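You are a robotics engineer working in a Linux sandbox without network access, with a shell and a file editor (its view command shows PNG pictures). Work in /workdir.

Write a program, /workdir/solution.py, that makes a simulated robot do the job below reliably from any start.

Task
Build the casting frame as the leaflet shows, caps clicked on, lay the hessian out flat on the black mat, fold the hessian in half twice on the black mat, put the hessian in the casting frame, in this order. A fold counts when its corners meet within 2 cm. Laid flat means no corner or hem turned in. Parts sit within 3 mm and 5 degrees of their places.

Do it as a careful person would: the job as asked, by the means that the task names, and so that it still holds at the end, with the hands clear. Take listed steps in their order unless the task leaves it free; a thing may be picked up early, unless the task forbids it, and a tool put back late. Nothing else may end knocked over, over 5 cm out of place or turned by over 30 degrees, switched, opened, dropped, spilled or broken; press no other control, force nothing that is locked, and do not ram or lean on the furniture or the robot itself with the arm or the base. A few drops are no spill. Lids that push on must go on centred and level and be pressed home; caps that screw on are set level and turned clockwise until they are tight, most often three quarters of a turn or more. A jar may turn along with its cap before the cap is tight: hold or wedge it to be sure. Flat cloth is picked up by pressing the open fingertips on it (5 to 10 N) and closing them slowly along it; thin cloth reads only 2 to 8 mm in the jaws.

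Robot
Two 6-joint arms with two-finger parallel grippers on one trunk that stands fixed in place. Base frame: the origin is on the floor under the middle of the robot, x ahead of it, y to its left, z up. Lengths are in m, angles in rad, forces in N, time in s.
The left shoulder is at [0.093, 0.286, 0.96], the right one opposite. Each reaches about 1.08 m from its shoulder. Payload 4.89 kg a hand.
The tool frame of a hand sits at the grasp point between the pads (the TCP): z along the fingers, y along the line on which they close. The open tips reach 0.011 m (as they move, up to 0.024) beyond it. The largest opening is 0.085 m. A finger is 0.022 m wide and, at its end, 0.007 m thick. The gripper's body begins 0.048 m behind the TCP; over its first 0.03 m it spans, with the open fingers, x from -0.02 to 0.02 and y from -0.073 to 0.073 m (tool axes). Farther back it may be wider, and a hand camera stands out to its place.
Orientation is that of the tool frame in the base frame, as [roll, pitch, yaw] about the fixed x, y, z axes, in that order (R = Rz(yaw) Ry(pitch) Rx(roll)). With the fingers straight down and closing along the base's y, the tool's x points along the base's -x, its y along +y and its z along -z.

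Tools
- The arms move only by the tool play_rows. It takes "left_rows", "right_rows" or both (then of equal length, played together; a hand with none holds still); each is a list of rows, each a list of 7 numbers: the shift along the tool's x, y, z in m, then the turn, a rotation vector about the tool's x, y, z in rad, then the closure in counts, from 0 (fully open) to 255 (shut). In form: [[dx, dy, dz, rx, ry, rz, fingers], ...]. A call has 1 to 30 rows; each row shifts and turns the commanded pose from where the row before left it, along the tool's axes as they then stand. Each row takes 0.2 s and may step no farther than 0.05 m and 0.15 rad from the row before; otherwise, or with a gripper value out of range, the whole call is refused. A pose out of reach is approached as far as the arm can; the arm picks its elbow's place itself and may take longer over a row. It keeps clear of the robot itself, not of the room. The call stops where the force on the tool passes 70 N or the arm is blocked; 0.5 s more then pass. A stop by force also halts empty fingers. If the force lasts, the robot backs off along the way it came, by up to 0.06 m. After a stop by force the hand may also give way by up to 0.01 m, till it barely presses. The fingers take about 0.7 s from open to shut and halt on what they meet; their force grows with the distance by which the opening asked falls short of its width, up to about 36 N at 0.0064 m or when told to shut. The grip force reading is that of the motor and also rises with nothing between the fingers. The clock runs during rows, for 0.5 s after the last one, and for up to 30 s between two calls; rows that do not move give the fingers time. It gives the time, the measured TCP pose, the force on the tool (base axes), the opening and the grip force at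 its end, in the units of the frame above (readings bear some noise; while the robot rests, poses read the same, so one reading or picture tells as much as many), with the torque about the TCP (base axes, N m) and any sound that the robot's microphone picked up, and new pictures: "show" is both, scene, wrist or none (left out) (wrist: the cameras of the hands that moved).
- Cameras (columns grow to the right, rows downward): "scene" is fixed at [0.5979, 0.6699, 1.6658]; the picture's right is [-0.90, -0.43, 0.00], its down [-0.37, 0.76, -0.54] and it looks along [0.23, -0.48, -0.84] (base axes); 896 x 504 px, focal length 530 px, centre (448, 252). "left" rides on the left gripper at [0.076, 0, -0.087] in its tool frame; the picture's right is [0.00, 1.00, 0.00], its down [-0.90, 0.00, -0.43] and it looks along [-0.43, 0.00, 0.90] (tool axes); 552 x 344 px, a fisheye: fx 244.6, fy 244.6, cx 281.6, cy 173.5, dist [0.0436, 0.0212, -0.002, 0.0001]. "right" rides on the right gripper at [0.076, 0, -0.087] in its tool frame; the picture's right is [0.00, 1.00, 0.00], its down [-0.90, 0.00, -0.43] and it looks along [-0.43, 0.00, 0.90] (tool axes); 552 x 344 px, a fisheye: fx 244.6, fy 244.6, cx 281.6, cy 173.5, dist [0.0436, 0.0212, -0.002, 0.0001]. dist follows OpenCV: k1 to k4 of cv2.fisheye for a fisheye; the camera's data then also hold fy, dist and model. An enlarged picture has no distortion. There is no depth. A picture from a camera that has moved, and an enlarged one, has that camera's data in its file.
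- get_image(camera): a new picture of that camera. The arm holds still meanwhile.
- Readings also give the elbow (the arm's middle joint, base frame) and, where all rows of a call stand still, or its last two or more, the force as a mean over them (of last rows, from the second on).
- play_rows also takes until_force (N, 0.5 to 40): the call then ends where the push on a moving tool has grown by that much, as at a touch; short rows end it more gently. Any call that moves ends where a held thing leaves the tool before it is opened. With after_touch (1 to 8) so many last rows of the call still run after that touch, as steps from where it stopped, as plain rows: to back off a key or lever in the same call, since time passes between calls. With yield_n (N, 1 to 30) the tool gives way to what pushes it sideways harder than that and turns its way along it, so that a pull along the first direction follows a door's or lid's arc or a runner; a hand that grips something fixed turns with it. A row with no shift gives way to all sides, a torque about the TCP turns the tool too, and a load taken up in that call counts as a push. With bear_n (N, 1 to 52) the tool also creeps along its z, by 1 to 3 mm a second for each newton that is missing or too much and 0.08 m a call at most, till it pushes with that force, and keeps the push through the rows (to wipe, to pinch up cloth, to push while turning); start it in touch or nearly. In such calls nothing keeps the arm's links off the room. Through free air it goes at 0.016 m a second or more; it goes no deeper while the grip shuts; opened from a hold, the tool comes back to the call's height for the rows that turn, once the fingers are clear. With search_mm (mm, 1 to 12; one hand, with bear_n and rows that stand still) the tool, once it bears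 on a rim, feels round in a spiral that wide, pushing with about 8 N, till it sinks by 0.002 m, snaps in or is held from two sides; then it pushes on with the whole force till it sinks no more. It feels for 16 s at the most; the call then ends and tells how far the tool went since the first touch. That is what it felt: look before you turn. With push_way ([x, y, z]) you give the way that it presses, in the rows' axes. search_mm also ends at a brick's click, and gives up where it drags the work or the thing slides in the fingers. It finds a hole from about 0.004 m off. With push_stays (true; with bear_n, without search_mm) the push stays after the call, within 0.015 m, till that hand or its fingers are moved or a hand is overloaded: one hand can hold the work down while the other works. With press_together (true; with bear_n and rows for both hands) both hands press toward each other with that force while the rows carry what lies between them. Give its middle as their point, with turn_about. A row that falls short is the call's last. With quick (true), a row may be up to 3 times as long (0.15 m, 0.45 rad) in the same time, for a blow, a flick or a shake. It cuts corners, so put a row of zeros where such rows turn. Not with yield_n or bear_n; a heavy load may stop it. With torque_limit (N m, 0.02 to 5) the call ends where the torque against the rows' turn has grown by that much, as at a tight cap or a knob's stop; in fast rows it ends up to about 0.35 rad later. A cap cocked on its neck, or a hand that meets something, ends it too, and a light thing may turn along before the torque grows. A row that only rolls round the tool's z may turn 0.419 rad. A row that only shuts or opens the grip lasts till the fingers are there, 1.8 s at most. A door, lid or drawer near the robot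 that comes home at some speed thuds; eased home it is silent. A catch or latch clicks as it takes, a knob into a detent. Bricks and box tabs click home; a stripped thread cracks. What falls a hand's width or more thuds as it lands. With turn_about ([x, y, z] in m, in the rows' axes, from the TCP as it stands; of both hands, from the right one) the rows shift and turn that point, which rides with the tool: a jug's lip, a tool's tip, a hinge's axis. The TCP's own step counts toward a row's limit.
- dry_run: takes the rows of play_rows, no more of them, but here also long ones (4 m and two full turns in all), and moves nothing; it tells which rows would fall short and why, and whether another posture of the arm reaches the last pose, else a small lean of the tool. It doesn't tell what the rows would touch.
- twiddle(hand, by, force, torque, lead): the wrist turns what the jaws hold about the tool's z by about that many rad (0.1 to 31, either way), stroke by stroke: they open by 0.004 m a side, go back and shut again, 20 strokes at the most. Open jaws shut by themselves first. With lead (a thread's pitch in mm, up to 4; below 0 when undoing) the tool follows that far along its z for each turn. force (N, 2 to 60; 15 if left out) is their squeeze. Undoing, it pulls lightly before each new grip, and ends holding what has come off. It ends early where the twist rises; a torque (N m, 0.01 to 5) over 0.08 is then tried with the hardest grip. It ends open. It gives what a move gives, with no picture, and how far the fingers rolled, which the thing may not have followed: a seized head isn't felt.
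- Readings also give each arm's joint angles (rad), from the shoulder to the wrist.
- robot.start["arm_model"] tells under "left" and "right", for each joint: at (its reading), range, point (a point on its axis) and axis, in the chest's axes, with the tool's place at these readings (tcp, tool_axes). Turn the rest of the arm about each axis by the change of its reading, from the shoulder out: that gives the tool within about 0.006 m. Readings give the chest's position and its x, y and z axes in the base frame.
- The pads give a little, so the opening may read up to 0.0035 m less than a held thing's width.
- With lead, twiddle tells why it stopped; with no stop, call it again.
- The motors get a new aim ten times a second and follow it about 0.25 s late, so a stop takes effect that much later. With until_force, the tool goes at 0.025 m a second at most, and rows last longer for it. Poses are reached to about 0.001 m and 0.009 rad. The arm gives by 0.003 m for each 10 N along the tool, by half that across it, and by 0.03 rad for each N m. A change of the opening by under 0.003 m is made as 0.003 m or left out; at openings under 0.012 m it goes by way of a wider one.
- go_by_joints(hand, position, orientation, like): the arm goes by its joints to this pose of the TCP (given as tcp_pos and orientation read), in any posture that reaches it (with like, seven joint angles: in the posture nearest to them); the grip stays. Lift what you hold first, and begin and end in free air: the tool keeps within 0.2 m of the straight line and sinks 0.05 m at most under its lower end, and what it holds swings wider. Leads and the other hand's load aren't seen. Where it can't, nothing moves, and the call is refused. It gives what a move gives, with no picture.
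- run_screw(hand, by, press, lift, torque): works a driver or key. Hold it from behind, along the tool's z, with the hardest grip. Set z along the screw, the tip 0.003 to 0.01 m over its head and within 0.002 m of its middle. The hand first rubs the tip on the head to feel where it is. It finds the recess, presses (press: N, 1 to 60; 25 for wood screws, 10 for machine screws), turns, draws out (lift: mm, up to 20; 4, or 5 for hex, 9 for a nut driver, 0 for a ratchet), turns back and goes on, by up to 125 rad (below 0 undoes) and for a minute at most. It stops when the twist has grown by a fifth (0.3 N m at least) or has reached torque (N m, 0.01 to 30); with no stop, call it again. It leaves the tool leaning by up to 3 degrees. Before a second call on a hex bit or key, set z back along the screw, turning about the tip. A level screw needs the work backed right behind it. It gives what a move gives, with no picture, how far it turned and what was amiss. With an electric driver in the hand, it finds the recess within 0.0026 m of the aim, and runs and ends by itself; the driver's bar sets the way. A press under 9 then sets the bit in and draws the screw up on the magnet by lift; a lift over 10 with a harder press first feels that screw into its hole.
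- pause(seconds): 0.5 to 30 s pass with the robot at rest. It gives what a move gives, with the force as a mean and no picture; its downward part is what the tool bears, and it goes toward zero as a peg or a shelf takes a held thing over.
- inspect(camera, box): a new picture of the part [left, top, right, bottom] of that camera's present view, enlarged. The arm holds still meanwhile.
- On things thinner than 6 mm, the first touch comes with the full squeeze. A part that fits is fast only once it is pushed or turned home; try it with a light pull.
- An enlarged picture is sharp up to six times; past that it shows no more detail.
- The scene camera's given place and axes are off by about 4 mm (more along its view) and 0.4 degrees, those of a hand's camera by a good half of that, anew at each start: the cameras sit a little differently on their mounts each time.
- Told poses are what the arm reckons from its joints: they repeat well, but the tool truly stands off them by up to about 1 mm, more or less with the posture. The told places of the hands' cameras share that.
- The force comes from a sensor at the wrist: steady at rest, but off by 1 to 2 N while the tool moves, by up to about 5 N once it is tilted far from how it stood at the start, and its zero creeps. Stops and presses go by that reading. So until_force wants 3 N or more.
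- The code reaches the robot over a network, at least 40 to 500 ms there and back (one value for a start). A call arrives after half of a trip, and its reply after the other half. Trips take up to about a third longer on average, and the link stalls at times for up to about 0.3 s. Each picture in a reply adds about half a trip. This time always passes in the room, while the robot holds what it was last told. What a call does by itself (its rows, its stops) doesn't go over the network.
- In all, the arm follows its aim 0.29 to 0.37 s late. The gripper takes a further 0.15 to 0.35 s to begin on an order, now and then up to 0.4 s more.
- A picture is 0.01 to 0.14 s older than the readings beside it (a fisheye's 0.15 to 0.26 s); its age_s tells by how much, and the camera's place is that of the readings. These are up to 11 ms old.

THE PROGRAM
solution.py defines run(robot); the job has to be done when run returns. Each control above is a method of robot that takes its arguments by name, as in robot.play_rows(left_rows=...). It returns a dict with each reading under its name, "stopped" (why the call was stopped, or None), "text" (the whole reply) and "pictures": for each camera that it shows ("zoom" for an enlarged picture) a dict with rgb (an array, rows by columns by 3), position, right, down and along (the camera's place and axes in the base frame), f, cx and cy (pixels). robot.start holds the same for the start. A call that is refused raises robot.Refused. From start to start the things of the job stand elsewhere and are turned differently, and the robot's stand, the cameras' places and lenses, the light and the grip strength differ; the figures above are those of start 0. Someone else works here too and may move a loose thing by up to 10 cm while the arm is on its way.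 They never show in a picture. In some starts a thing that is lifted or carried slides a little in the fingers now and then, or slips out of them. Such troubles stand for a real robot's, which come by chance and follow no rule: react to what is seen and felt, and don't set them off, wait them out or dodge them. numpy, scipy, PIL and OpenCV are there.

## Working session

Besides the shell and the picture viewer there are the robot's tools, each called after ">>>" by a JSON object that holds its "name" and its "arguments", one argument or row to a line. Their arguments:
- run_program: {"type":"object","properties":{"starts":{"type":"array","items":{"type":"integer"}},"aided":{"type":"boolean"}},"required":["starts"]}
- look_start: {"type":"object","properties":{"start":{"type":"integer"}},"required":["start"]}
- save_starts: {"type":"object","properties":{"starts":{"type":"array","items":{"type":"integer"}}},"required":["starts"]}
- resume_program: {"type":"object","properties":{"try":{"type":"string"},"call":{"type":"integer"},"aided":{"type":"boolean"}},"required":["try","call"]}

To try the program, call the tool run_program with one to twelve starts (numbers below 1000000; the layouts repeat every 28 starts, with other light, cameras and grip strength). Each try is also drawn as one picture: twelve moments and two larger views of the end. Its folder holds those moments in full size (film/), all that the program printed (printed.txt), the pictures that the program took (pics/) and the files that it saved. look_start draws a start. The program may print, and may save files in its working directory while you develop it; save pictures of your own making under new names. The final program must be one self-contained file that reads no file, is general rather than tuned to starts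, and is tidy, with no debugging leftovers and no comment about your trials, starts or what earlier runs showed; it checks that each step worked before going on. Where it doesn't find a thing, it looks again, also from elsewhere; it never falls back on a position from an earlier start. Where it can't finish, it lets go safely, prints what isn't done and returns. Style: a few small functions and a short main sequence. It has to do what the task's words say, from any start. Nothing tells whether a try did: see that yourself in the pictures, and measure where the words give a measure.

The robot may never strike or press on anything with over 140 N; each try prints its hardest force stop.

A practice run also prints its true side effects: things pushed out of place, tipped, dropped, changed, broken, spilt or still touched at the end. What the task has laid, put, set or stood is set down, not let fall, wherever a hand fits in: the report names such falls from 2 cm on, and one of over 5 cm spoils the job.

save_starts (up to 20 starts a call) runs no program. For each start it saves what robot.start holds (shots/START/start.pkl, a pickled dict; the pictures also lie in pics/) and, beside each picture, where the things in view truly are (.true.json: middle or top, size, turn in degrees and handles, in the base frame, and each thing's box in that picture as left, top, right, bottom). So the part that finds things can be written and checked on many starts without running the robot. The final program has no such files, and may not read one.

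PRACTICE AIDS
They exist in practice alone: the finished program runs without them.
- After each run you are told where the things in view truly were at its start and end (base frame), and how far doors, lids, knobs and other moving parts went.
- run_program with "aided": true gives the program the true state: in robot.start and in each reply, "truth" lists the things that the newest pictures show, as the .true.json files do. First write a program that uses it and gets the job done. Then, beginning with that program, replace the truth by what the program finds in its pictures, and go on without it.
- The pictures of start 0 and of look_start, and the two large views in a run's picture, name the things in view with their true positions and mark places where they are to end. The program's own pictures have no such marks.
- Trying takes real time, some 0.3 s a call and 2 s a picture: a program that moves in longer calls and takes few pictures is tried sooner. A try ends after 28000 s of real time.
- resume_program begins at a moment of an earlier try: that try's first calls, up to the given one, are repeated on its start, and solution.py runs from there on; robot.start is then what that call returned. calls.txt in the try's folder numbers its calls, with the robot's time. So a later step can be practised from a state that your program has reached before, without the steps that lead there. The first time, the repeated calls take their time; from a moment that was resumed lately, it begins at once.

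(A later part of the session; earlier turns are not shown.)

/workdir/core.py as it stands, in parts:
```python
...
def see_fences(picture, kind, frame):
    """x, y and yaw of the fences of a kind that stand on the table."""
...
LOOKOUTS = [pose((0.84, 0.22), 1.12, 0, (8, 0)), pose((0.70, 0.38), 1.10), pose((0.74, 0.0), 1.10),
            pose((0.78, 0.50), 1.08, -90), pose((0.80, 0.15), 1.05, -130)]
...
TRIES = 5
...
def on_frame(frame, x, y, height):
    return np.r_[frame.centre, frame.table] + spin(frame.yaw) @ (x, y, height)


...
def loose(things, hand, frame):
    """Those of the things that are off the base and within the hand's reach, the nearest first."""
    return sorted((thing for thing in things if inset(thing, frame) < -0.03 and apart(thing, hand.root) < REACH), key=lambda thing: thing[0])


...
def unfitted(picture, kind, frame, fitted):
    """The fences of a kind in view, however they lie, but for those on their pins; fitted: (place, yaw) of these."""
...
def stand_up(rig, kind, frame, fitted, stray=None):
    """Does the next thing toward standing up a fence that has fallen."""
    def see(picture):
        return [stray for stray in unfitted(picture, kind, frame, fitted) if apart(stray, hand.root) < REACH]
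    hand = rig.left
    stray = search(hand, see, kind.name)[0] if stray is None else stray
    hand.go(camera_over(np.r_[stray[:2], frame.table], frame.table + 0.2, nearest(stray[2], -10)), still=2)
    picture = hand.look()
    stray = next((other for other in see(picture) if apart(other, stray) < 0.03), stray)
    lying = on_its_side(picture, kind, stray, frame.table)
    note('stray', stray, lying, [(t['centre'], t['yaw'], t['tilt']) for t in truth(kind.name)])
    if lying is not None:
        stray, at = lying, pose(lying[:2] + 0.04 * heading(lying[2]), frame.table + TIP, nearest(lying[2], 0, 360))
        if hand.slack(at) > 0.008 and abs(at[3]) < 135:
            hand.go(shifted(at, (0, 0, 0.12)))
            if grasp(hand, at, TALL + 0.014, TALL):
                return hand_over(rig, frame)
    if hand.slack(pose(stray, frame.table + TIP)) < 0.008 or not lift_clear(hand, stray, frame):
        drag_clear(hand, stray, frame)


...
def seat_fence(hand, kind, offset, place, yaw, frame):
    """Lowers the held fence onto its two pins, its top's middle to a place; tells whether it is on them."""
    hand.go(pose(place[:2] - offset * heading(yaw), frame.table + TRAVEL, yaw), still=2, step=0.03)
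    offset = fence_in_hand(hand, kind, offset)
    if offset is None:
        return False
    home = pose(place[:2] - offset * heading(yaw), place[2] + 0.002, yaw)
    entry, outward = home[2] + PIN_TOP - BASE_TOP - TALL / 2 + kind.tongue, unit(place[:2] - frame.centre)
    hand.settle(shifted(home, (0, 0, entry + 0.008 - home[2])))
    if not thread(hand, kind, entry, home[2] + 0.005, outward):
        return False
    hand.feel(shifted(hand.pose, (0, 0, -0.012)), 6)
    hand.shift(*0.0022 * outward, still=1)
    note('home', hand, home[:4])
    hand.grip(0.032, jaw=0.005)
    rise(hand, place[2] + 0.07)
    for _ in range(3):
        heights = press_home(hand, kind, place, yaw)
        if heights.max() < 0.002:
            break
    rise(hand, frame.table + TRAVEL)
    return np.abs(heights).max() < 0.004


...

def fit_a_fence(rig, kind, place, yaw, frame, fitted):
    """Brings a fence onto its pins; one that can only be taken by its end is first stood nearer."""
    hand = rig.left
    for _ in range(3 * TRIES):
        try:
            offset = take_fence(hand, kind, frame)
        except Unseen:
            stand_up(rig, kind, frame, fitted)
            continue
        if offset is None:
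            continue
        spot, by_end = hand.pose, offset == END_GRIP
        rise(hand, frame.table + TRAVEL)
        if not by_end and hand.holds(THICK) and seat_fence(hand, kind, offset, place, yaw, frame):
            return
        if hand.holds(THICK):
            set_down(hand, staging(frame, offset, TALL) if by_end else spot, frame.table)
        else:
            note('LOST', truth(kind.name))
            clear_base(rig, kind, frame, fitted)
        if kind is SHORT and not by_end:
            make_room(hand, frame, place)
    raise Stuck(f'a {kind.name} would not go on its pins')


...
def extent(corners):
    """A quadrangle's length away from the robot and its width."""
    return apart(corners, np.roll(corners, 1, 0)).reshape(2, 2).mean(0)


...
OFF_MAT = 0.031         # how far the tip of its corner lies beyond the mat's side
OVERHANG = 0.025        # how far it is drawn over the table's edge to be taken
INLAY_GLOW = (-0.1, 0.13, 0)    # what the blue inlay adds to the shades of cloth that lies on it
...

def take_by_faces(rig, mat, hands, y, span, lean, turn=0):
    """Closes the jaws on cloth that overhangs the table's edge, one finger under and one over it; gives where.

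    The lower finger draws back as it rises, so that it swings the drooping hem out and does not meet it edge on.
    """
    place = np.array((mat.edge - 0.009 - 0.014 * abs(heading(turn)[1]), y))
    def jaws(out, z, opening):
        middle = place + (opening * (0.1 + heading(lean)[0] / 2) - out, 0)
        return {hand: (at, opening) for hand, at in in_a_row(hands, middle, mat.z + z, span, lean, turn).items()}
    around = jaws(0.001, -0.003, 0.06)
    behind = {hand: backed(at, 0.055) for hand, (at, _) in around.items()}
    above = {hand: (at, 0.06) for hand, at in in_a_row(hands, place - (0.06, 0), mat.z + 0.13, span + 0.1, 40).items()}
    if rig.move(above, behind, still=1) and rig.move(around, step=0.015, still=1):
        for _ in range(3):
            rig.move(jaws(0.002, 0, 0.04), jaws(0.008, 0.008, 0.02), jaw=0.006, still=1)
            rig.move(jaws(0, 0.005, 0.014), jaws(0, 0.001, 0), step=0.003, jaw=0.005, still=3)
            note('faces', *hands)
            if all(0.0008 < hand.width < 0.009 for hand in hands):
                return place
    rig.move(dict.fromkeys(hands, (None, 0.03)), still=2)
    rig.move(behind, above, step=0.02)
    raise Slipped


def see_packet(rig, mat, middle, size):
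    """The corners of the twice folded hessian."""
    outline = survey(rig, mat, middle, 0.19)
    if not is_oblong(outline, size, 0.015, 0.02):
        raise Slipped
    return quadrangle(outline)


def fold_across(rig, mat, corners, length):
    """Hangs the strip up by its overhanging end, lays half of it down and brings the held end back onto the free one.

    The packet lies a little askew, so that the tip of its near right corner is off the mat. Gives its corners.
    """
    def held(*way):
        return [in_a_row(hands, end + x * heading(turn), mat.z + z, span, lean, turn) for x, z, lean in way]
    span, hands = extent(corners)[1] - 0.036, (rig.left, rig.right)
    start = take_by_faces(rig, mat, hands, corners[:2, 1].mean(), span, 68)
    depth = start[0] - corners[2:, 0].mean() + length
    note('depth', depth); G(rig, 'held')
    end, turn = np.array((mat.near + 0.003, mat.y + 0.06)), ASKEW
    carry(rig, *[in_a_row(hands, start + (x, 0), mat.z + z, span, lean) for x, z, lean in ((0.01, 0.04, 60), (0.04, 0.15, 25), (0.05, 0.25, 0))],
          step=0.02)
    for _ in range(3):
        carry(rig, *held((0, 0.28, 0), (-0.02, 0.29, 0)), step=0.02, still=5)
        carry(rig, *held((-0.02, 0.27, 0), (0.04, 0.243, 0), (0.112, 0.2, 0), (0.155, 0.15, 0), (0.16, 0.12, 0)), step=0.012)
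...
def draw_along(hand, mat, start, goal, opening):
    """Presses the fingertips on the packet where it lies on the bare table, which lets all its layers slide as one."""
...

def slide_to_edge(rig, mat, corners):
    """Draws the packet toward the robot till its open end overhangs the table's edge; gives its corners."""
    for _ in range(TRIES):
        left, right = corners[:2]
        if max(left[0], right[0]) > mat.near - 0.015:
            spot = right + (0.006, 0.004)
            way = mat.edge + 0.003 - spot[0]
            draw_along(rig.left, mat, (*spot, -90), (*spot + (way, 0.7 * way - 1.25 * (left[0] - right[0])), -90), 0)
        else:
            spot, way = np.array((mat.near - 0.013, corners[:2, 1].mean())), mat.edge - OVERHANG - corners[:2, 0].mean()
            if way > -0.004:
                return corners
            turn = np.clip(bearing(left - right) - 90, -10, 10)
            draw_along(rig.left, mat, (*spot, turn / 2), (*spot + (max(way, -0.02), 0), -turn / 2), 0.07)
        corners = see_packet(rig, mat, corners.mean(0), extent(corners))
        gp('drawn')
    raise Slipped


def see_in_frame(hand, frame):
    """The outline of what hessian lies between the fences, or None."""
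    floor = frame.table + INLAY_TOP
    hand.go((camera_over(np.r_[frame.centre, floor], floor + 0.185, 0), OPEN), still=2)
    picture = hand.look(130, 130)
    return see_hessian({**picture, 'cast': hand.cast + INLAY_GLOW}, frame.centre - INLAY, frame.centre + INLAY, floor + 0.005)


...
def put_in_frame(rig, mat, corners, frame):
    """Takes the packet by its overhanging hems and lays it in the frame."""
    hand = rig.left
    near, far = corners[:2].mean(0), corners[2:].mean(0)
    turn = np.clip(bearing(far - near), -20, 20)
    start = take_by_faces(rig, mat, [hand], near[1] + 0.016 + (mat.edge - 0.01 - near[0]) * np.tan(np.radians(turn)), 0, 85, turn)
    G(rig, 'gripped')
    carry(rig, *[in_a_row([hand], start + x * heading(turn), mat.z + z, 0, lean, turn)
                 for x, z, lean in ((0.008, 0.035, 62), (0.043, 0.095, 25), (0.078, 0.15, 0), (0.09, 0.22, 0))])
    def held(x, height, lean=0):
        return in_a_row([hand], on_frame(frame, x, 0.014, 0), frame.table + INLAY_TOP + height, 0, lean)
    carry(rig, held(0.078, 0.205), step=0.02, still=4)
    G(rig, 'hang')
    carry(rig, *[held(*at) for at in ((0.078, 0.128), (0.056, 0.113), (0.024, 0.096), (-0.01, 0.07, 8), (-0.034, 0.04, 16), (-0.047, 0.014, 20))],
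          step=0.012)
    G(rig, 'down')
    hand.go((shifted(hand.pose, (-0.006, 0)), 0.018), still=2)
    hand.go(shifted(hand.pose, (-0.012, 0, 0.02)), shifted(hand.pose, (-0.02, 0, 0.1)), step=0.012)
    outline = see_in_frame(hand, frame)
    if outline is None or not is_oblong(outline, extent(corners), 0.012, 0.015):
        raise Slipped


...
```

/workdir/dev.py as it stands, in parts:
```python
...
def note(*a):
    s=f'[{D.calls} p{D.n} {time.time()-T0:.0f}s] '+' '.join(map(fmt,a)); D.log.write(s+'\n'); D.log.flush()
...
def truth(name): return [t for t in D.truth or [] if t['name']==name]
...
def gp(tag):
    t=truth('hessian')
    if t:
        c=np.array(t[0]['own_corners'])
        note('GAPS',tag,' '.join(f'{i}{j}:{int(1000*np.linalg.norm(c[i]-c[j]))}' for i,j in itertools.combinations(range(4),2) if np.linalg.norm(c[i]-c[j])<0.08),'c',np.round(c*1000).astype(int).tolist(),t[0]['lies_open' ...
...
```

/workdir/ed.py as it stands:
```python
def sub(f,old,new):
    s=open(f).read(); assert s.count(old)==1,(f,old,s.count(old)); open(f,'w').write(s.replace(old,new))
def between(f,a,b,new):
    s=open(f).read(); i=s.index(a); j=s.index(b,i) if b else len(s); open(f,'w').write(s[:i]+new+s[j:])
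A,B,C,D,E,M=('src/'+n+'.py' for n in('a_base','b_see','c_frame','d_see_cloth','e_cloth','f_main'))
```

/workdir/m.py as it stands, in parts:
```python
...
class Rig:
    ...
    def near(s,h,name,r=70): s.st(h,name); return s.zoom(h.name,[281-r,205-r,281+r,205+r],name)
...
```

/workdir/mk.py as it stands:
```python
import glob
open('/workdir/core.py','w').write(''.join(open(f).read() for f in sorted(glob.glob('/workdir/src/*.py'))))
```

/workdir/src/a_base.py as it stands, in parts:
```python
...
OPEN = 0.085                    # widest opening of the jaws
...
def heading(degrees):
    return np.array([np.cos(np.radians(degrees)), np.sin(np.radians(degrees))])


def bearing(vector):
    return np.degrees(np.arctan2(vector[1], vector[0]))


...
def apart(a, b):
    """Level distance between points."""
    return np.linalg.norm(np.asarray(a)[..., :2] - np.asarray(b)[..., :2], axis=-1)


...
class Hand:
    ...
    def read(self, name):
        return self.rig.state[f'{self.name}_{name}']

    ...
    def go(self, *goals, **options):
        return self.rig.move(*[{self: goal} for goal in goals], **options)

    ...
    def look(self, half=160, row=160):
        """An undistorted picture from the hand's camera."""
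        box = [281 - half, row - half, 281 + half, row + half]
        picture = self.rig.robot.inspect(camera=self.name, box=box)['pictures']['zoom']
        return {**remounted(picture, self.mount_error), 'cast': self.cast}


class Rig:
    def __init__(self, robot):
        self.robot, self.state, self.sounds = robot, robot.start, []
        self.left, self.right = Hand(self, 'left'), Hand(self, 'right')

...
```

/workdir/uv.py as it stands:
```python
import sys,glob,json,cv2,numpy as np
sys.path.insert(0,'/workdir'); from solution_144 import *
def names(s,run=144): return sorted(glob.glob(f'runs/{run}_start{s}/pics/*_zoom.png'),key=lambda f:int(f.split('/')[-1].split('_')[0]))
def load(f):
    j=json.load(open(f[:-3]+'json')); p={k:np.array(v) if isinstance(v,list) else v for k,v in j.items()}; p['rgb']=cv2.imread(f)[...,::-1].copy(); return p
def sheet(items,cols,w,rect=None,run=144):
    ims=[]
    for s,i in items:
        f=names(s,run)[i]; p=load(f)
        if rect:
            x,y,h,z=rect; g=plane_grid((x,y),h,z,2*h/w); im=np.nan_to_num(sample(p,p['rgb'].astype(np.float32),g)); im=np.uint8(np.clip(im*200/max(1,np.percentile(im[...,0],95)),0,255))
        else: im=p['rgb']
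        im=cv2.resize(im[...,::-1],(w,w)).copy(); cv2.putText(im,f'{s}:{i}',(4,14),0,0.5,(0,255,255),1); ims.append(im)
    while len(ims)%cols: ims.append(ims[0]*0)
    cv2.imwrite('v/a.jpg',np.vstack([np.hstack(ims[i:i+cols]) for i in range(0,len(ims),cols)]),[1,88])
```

View /workdir/v/a.jpg

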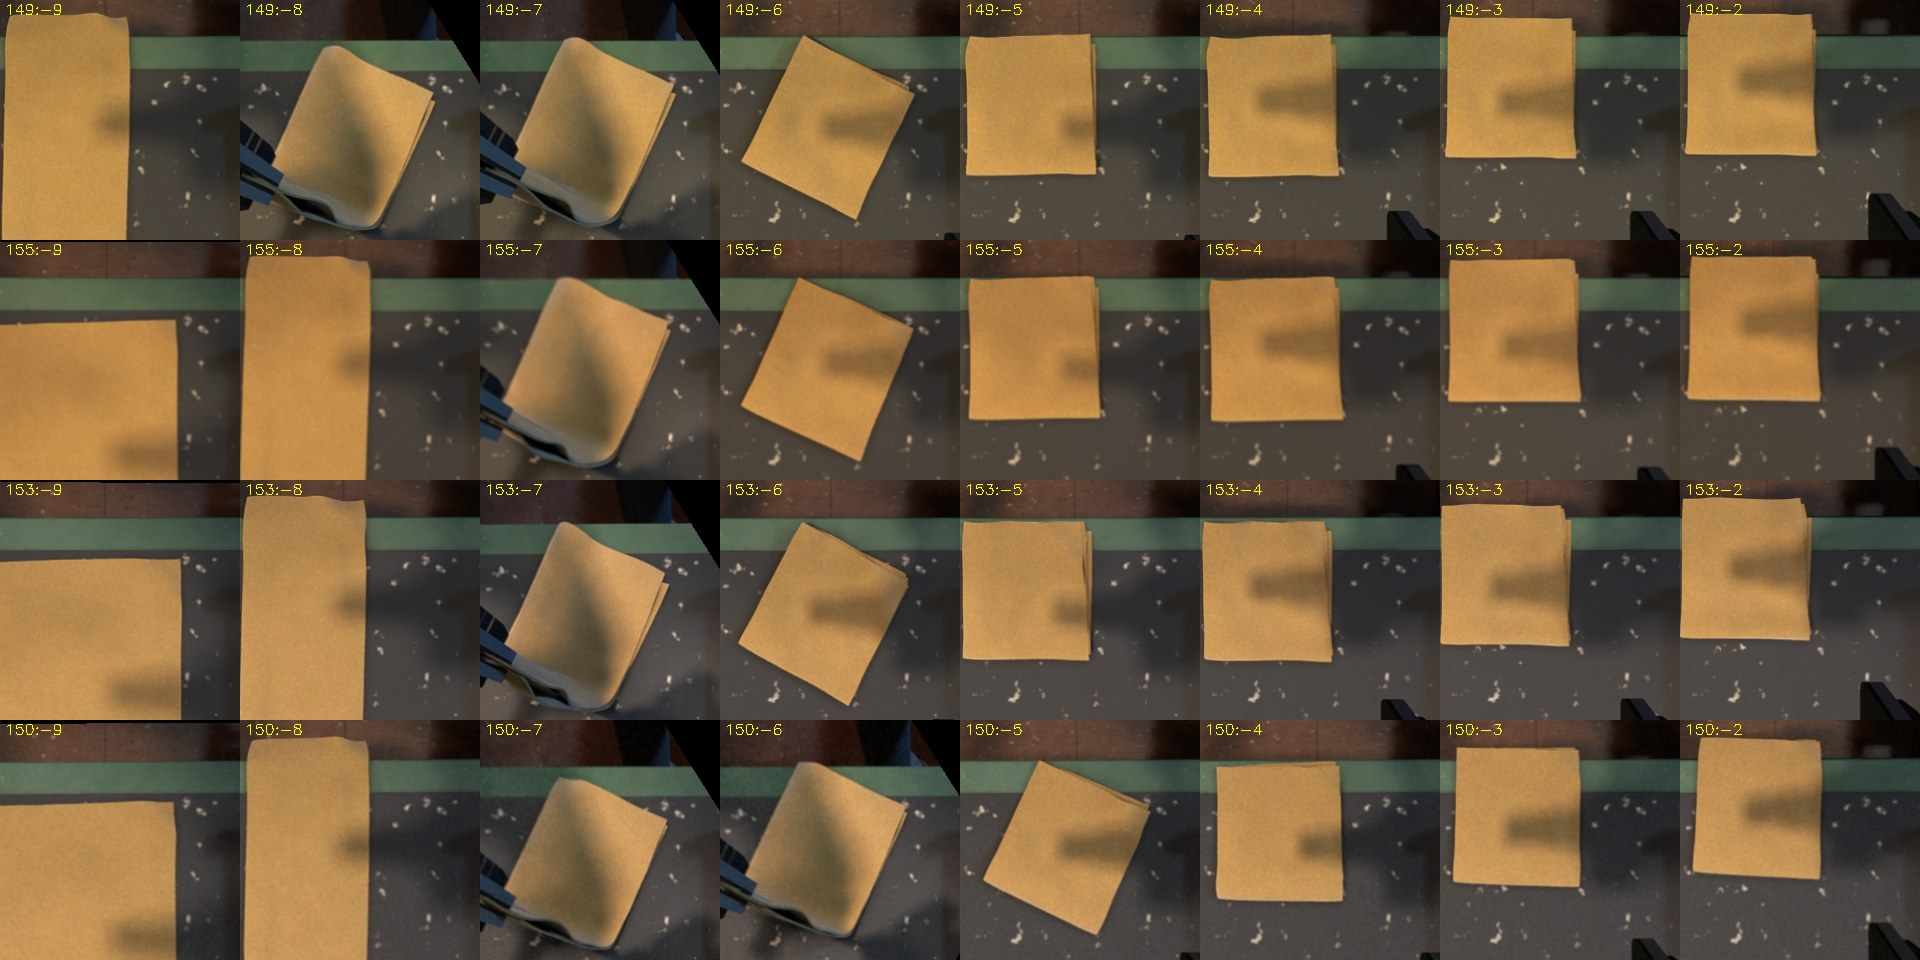

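```bash
cd /workdir && grep -n "time" dev.py | head -5; python3 -c "
from uv import *
import os
sheet([(154,i) for i in range(15,33)],6,260); os.rename('v/a.jpg','v/b.jpg')
sheet([(148,i) for i in range(30,168,2)],14,130,(0.74,-0.015,0.22,0.742)); os.rename('v/a.jpg','v/c.jpg')
sheet([(156,i) for i in range(30,168,2)],14,130,(0.74,-0.015,0.22,0.742))
"
```

```text
2:import sys,pickle,time,os
7:T0=time.time()
14:    s=f'[{D.calls} p{D.n} {time.time()-T0:.0f}s] '+' '.join(map(fmt,a)); D.log.write(s+'\n'); D.log.flush()
28:                ex={a:v for a,v in rep.items() if 'joints allow' not in a and not a.startswith(('stops so','stopped in','left_','right_','chest','time_s','text','pictures','truth')) and v is not None and 'as much as was asked' not in str(v)}
```

View /workdir/v/b.jpg

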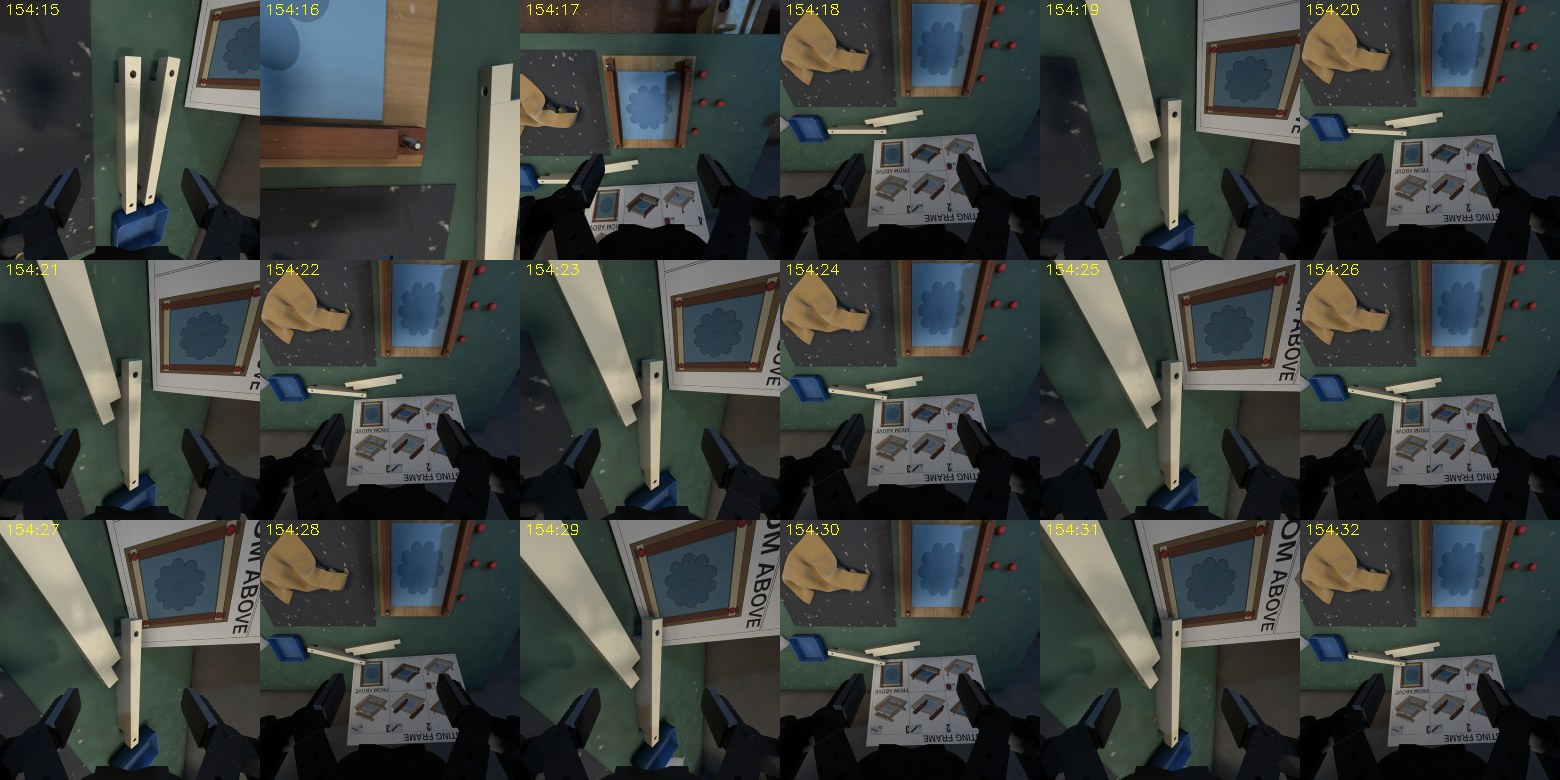

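View /workdir/v/c.jpg

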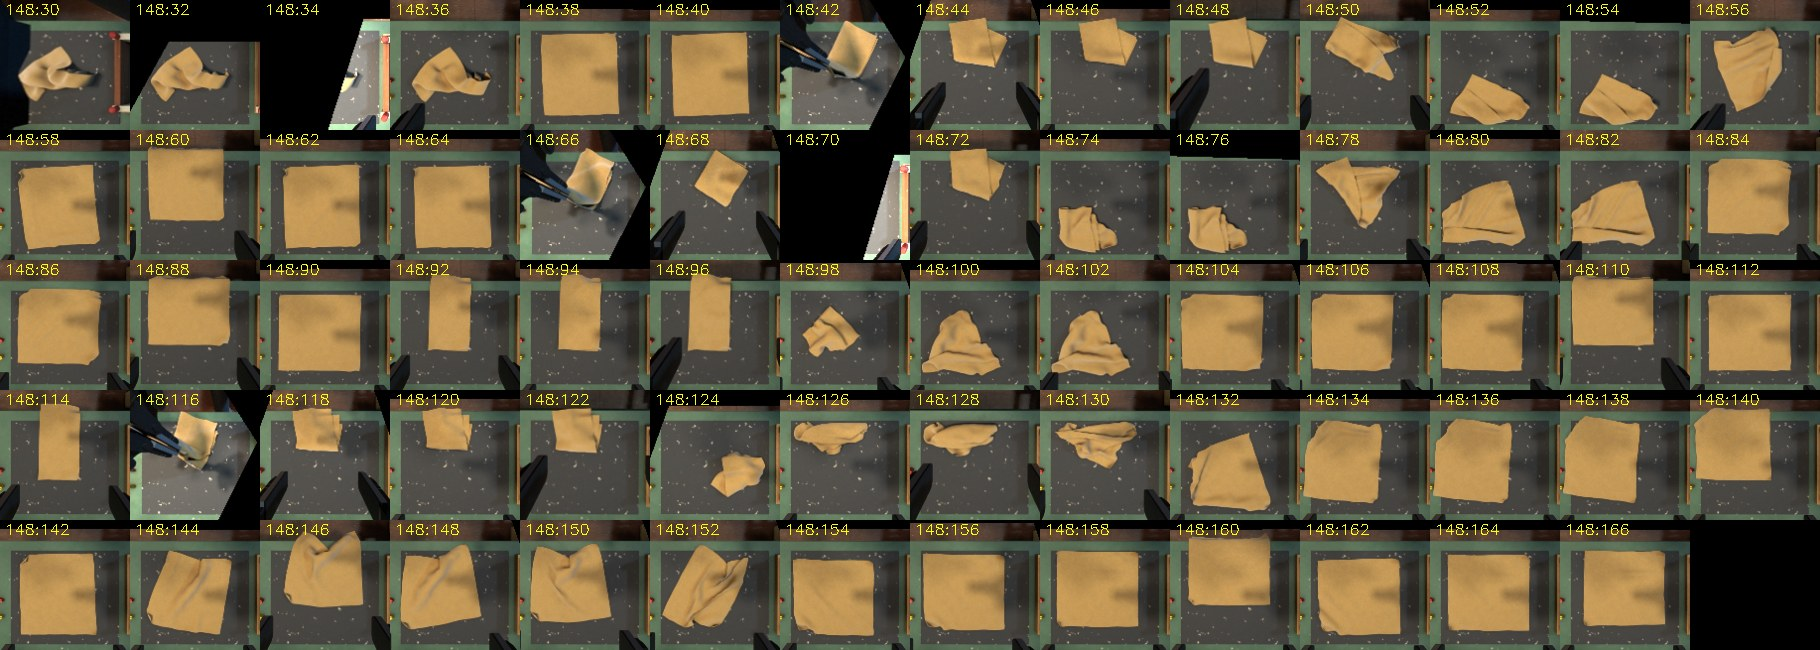

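View /workdir/v/a.jpg

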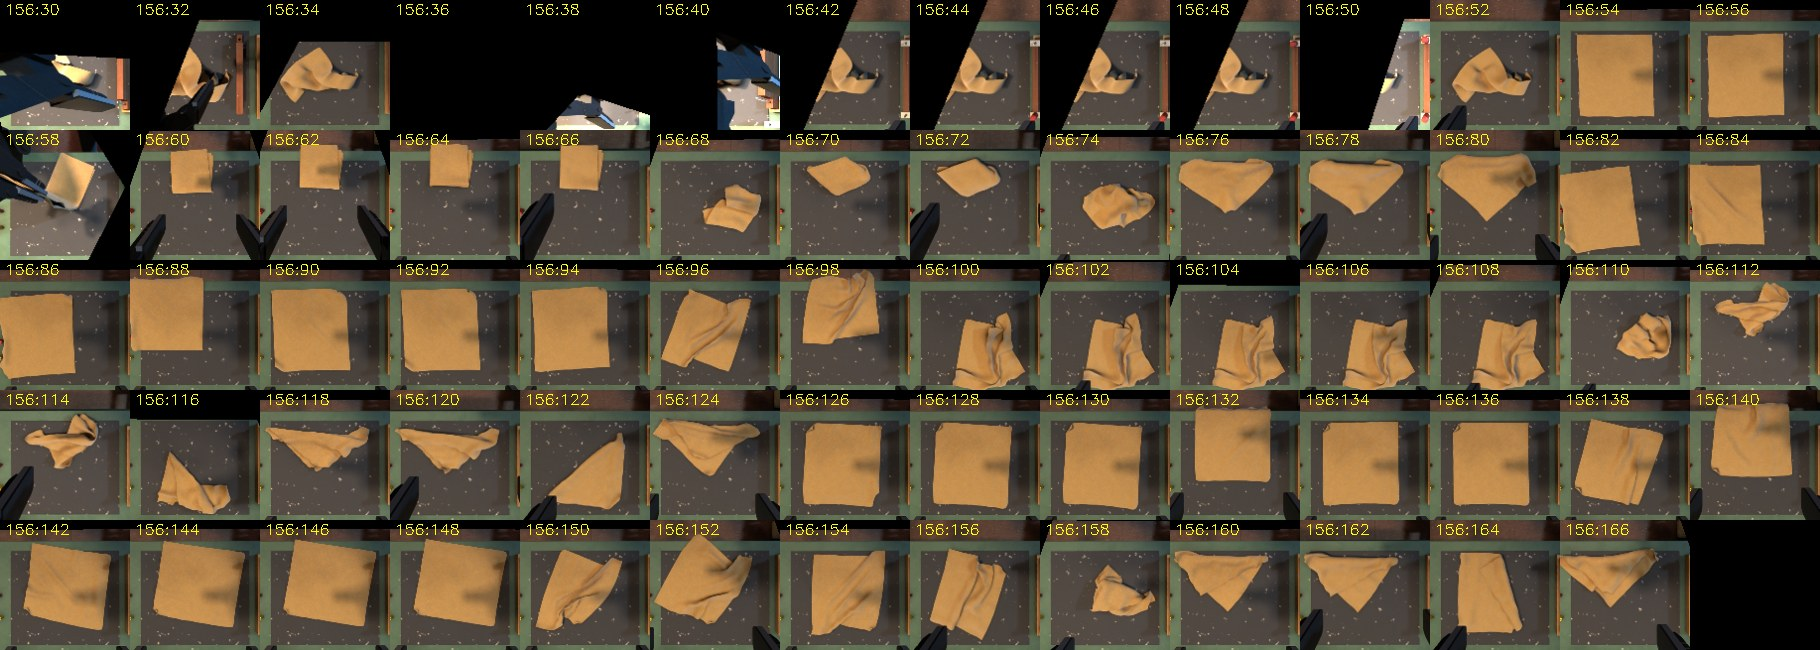

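```bash
cd /workdir && python3 -c "
from uv import *
import os
sheet([(148,i) for i in (41,42,43,44,65,66,67,68,69,115,116,117)]+[(156,i) for i in range(57,63)],6,290,(0.675,0.03,0.115,0.742)); os.rename('v/a.jpg','v/b.jpg')
sheet([(152,i) for i in range(34,76)]+[(147,i) for i in range(36,50)],14,130,(0.74,-0.015,0.22,0.742))
"; grep -n "inspect" runs/144_start148/calls.txt | sed -n 42,46p
```

```text
421:421 757.3 s inspect
429:429 782.2 s inspect
437:437 802.9 s inspect
445:445 821.2 s inspect
450:450 829.6 s inspect
```

View /workdir/v/b.jpg

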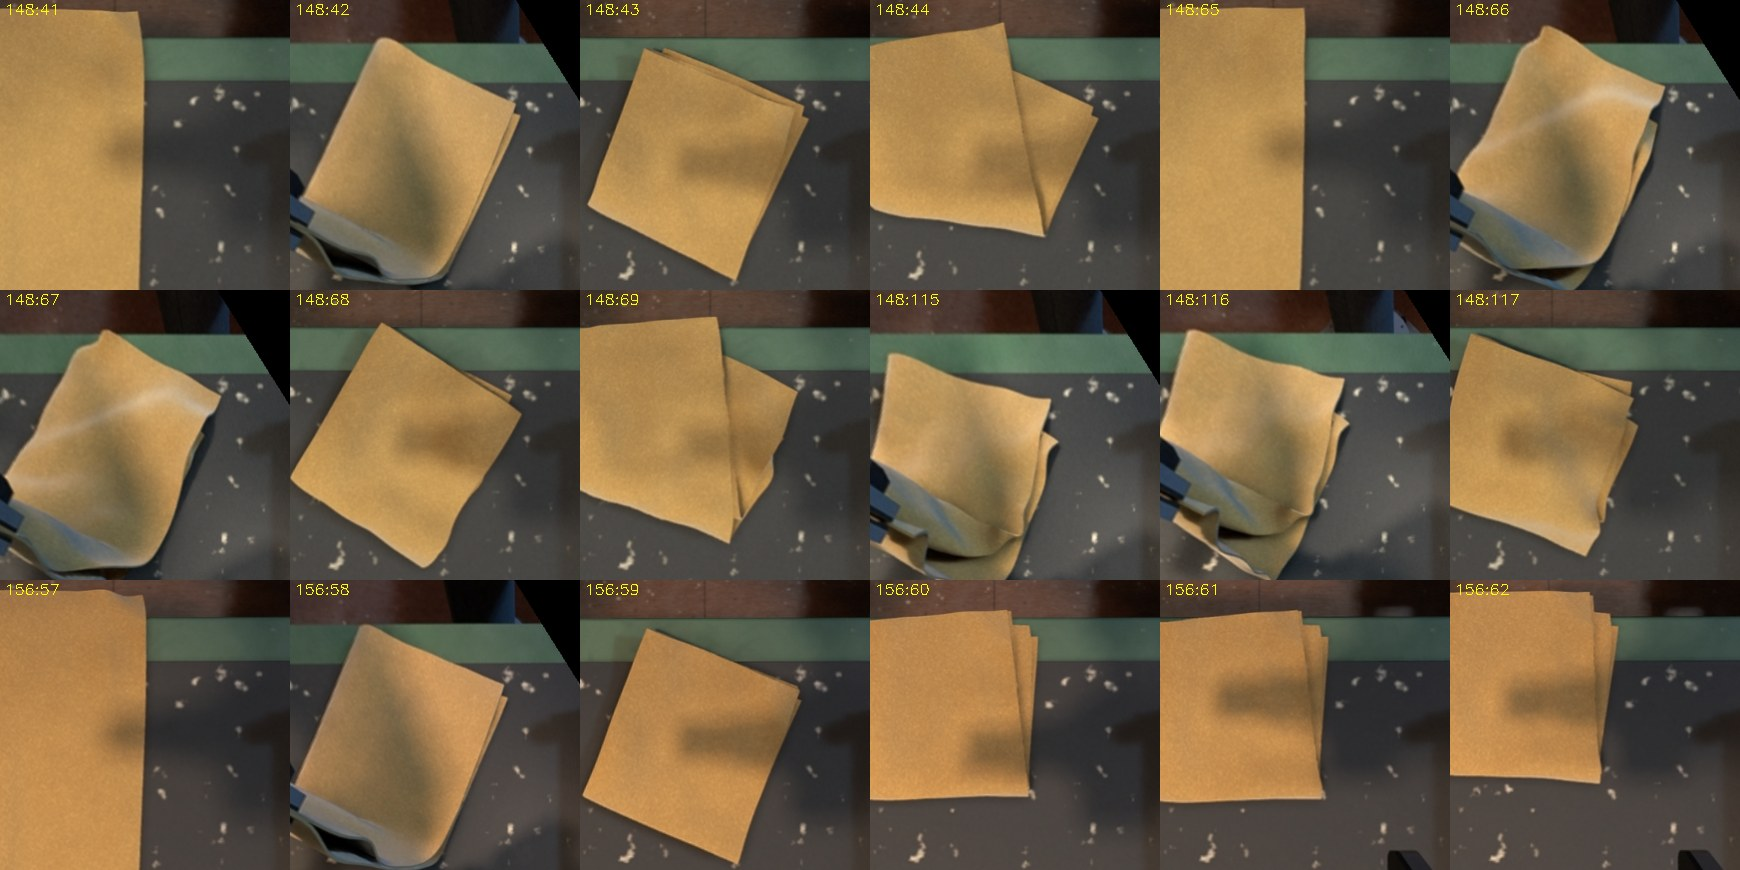

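View /workdir/v/a.jpg

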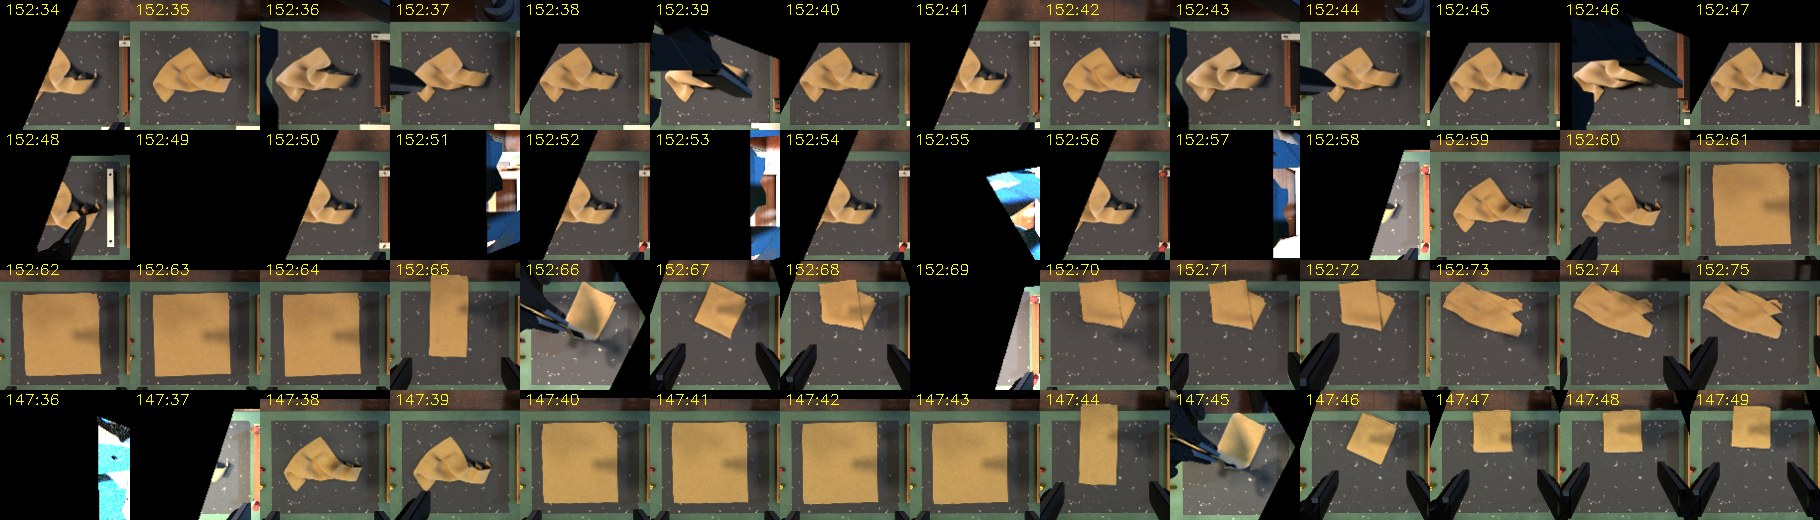

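```bash
cd /workdir && cat > e_tmp.py <<'EOF'
from ed import *
between(E,'def slide_to_edge(rig','def see_in_frame','''def slide_to_edge(rig, mat, corners):
    """Draws the packet toward the robot till its open end overhangs the table's edge; gives its corners.

    It is first swung straight by its corner, far enough in to catch all layers. Each stroke shears them a little.
    """
    for _ in range(TRIES):
        left, right = corners[:2]
        turn = bearing(left - right) - 90
        if max(left[0], right[0]) > mat.near - 0.015:
            spot = right + 0.008 * heading(turn) + 0.018 * heading(turn + 90)
            spot[0] = min(spot[0], mat.near - 0.012)
            way = mat.edge + 0.005 - spot[0]
            draw_along(rig.left, mat, (*spot, SWING * turn - 90), (*spot + (way, 0.7 * way - 1.12 * (left[0] - right[0])), -90), 0)
        else:
            spot, way = np.array((mat.near - 0.013, corners[:2, 1].mean())), mat.edge - OVERHANG - corners[:2, 0].mean()
            if way > -0.005:
                return corners
            turn = np.clip(turn, -10, 10)
            draw_along(rig.left, mat, (*spot, turn / 2), (*spot + (max(way - 0.003, -0.026), 0), -turn / 2), 0.07)
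        corners = see_packet(rig, mat, corners.mean(0), extent(corners))
        gp('drawn')
    raise Slipped


''')
sub(E,"OVERHANG = 0.025 ","SWING = 1\nOVERHANG = 0.026 ")
sub(E,"def take_by_faces(rig, mat, hands, y, span, lean, turn=0):","def take_by_faces(rig, mat, hands, y, span, lean, gap, turn=0):")
sub(E,"one finger under and one over it; gives where.","one finger under and one over it, a gap from the edge; gives where.")
sub(E,"mat.edge - 0.009 - 0.014 *","mat.edge - gap - 0.014 *")
sub(E,"corners[:2, 1].mean(), span, 68)","corners[:2, 1].mean(), span, 68, 0.009)")
sub(E,"near[1] + 0.016 + (mat.edge - 0.01 - near[0]) * np.tan(np.radians(turn)), 0, 85, turn)","near[1] + 0.011 + (mat.edge - 0.01 - near[0]) * np.tan(np.radians(turn)), 0, 85, 0.006, turn)")
sub(E,"on_frame(frame, x, 0.014, 0)","on_frame(frame, x, 0.009, 0)")
sub(C,"def fit_a_fence(rig",'''def clear_fallen(rig, kind, frame, fitted):
    """Sees to a fence that lies on its side, as it may block the way to a standing one."""
    rig.left.go((LOOKOUTS[0], OPEN), still=1)
    picture = rig.left.look(172, 172)
    standing = see_fences(picture, kind, frame)
    for stray in loose(unfitted(picture, kind, frame, fitted), rig.left, frame):
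        if all(apart(stray, fence) > 0.03 for fence in standing):
            return stand_up(rig, kind, frame, fitted, stray)


def fit_a_fence(rig''')
sub(C,"""    hand = rig.left
    for _ in range(3 * TRIES):""","""    hand = rig.left
    for _ in range(4 * TRIES):""")
sub(C,"""        if offset is None:
            continue
        spot, by_end""","""        if offset is None:
            if rig.dropped:
                clear_fallen(rig, kind, frame, fitted)
            continue
        spot, by_end""")
sub(C,"""            note('LOST', truth(kind.name))
""","""            note('LOST', truth(kind.name))
            rig.dropped = True
""")
sub(A,"self.robot, self.state, self.sounds = robot, robot.start, []","self.robot, self.state, self.sounds, self.dropped = robot, robot.start, [], False")
EOF
python3 e_tmp.py && python3 mk.py && cat drv_cloth1.py && sed -n 1,60p dev.py | cut -c1-200 && grep -n "counter\|variants" drv_trouble.py | cut -c1-200
```

```text
import sys; sys.path.insert(0,'/workdir')
import dev, core
core.build_frame=lambda *a:None
def stop(*a): raise core.Stuck('dev: one attempt')
core.fetch_back=stop
def run(robot):
    core.run(robot)
"""development hooks: logging, saving of pictures, truth"""
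import sys,pickle,time,os
sys.path.insert(0,'/workdir')
import numpy as np, core
from core import *
np.set_printoptions(precision=4,suppress=True,linewidth=200)
T0=time.time()
class D: n=0; calls=0; truth=None; rig=None; log=open('log.txt','w'); quiet=()
def fmt(a):
    if isinstance(a,Hand): return f"{a.name[0].upper()}{np.round(a.pose[:3],4)}{np.round(a.pose[3:],1)} F{a.read('force')} T{a.read('ft_torque')} w={a.width}"
    if isinstance(a,(float,np.floating)): return '%.4f'%a
    return str(a).replace('\n','')
def note(*a):
    s=f'[{D.calls} p{D.n} {time.time()-T0:.0f}s] '+' '.join(map(fmt,a)); D.log.write(s+'\n'); D.log.flush()
core.note=note
class Spy:
    def __init__(s,r): s.r=r; s.start=r.start; s.Refused=r.Refused
    def __getattr__(s,k):
        f=getattr(s.r,k)
        def call(**kw):
            rep=f(**kw); D.calls+=1
            if rep.get('truth'): D.truth=rep['truth']
            if k in('inspect','get_image'):
                D.n+=1; p=dict(list(rep['pictures'].values())[0]); p['truth']=rep.get('truth'); p['cam']=kw['camera']
                if D.rig: p['read']={k:v for k,v in D.rig.state.items() if k not in('pictures','text','arm_model','truth')}; p['cast']=getattr(D.rig,kw['camera']).cast if kw['camera']!='scene' else No
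                pickle.dump(p,open('p%03d.pkl'%D.n,'wb'))
            else:
                ex={a:v for a,v in rep.items() if 'joints allow' not in a and not a.startswith(('stops so','stopped in','left_','right_','chest','time_s','text','pictures','truth')) and v is not None 
                if ex: note('   *',str(ex)[:300])
            return rep
        return call
def rig_for(robot):
    D.rig=Rig(Spy(robot)); return D.rig
def truth(name): return [t for t in D.truth or [] if t['name']==name]
def scene(rig,P=(0.785,-0.015,0.78),r=100):
    if not hasattr(D,'sc'): D.sc=rig.robot.r.get_image(camera='scene')['pictures']['scene']; D.calls+=1
    u,v=project(D.sc,P); return rig.robot.inspect(camera='scene',box=[int(b) for b in (max(0,u-r),max(0,v-r),min(895,u+r),min(503,v+r))])
core.truth=truth
def diag_truth():
    t=truth('hessian')
    if not t: return None
    c=np.array(t[0]['own_corners']); return np.linalg.norm(c[0]-c[2])-np.linalg.norm(c[1]-c[3])
core.diag_truth=diag_truth
def gp(tag):
    t=truth('hessian')
    if t:
        c=np.array(t[0]['own_corners'])
        note('GAPS',tag,' '.join(f'{i}{j}:{int(1000*np.linalg.norm(c[i]-c[j]))}' for i,j in itertools.combinations(range(4),2) if np.linalg.norm(c[i]-c[j])<0.08),'c',np.round(c*1000).astype(int).tolis
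core.gp=gp
def G(g,t): g.robot.get_image(camera='scene'); gp(t)
core.G=G
core.rig_for=rig_for
def save_state(rig,F,mat): pickle.dump((tuple(F),tuple(mat),(rig.left.mount_error,rig.left.cast,rig.right.cast)),open('state.pk','wb'))
core.save_state=save_state
6:with open('/workdir/counter.txt','r+') as f:
8:V=open('/workdir/variants.txt').read().split(); v=V[k%len(V)]; note('VARIANT',v); T0=time.time()
```

```bash
cd /workdir && echo 0 > counter.txt && cat > solution.py <<'EOF'
import sys,time,fcntl; sys.path.insert(0,'/workdir')
import dev, core
core.build_frame=lambda *a:None
class Over(BaseException): pass
def stop(*a): raise Over
core.fetch_back=stop; core.withdraw=stop; core.let_go=stop
core.G=lambda g,t:None
with open('/workdir/counter.txt','r+') as f:
    fcntl.flock(f,fcntl.LOCK_EX); k=int(f.read() or 0); f.seek(0); f.write(str(k+1)); f.truncate()
core.SWING=k%2; dev.note('VARIANT',core.SWING)
move=core.Rig.move
def capped(self,*a,**kw):
    if time.time()-dev.T0>680: raise Over
    return move(self,*a,**kw)
core.Rig.move=capped
def run(robot):
    try: core.run(robot)
    except Over: dev.note('over')
EOF
```

```text
(no output)
```

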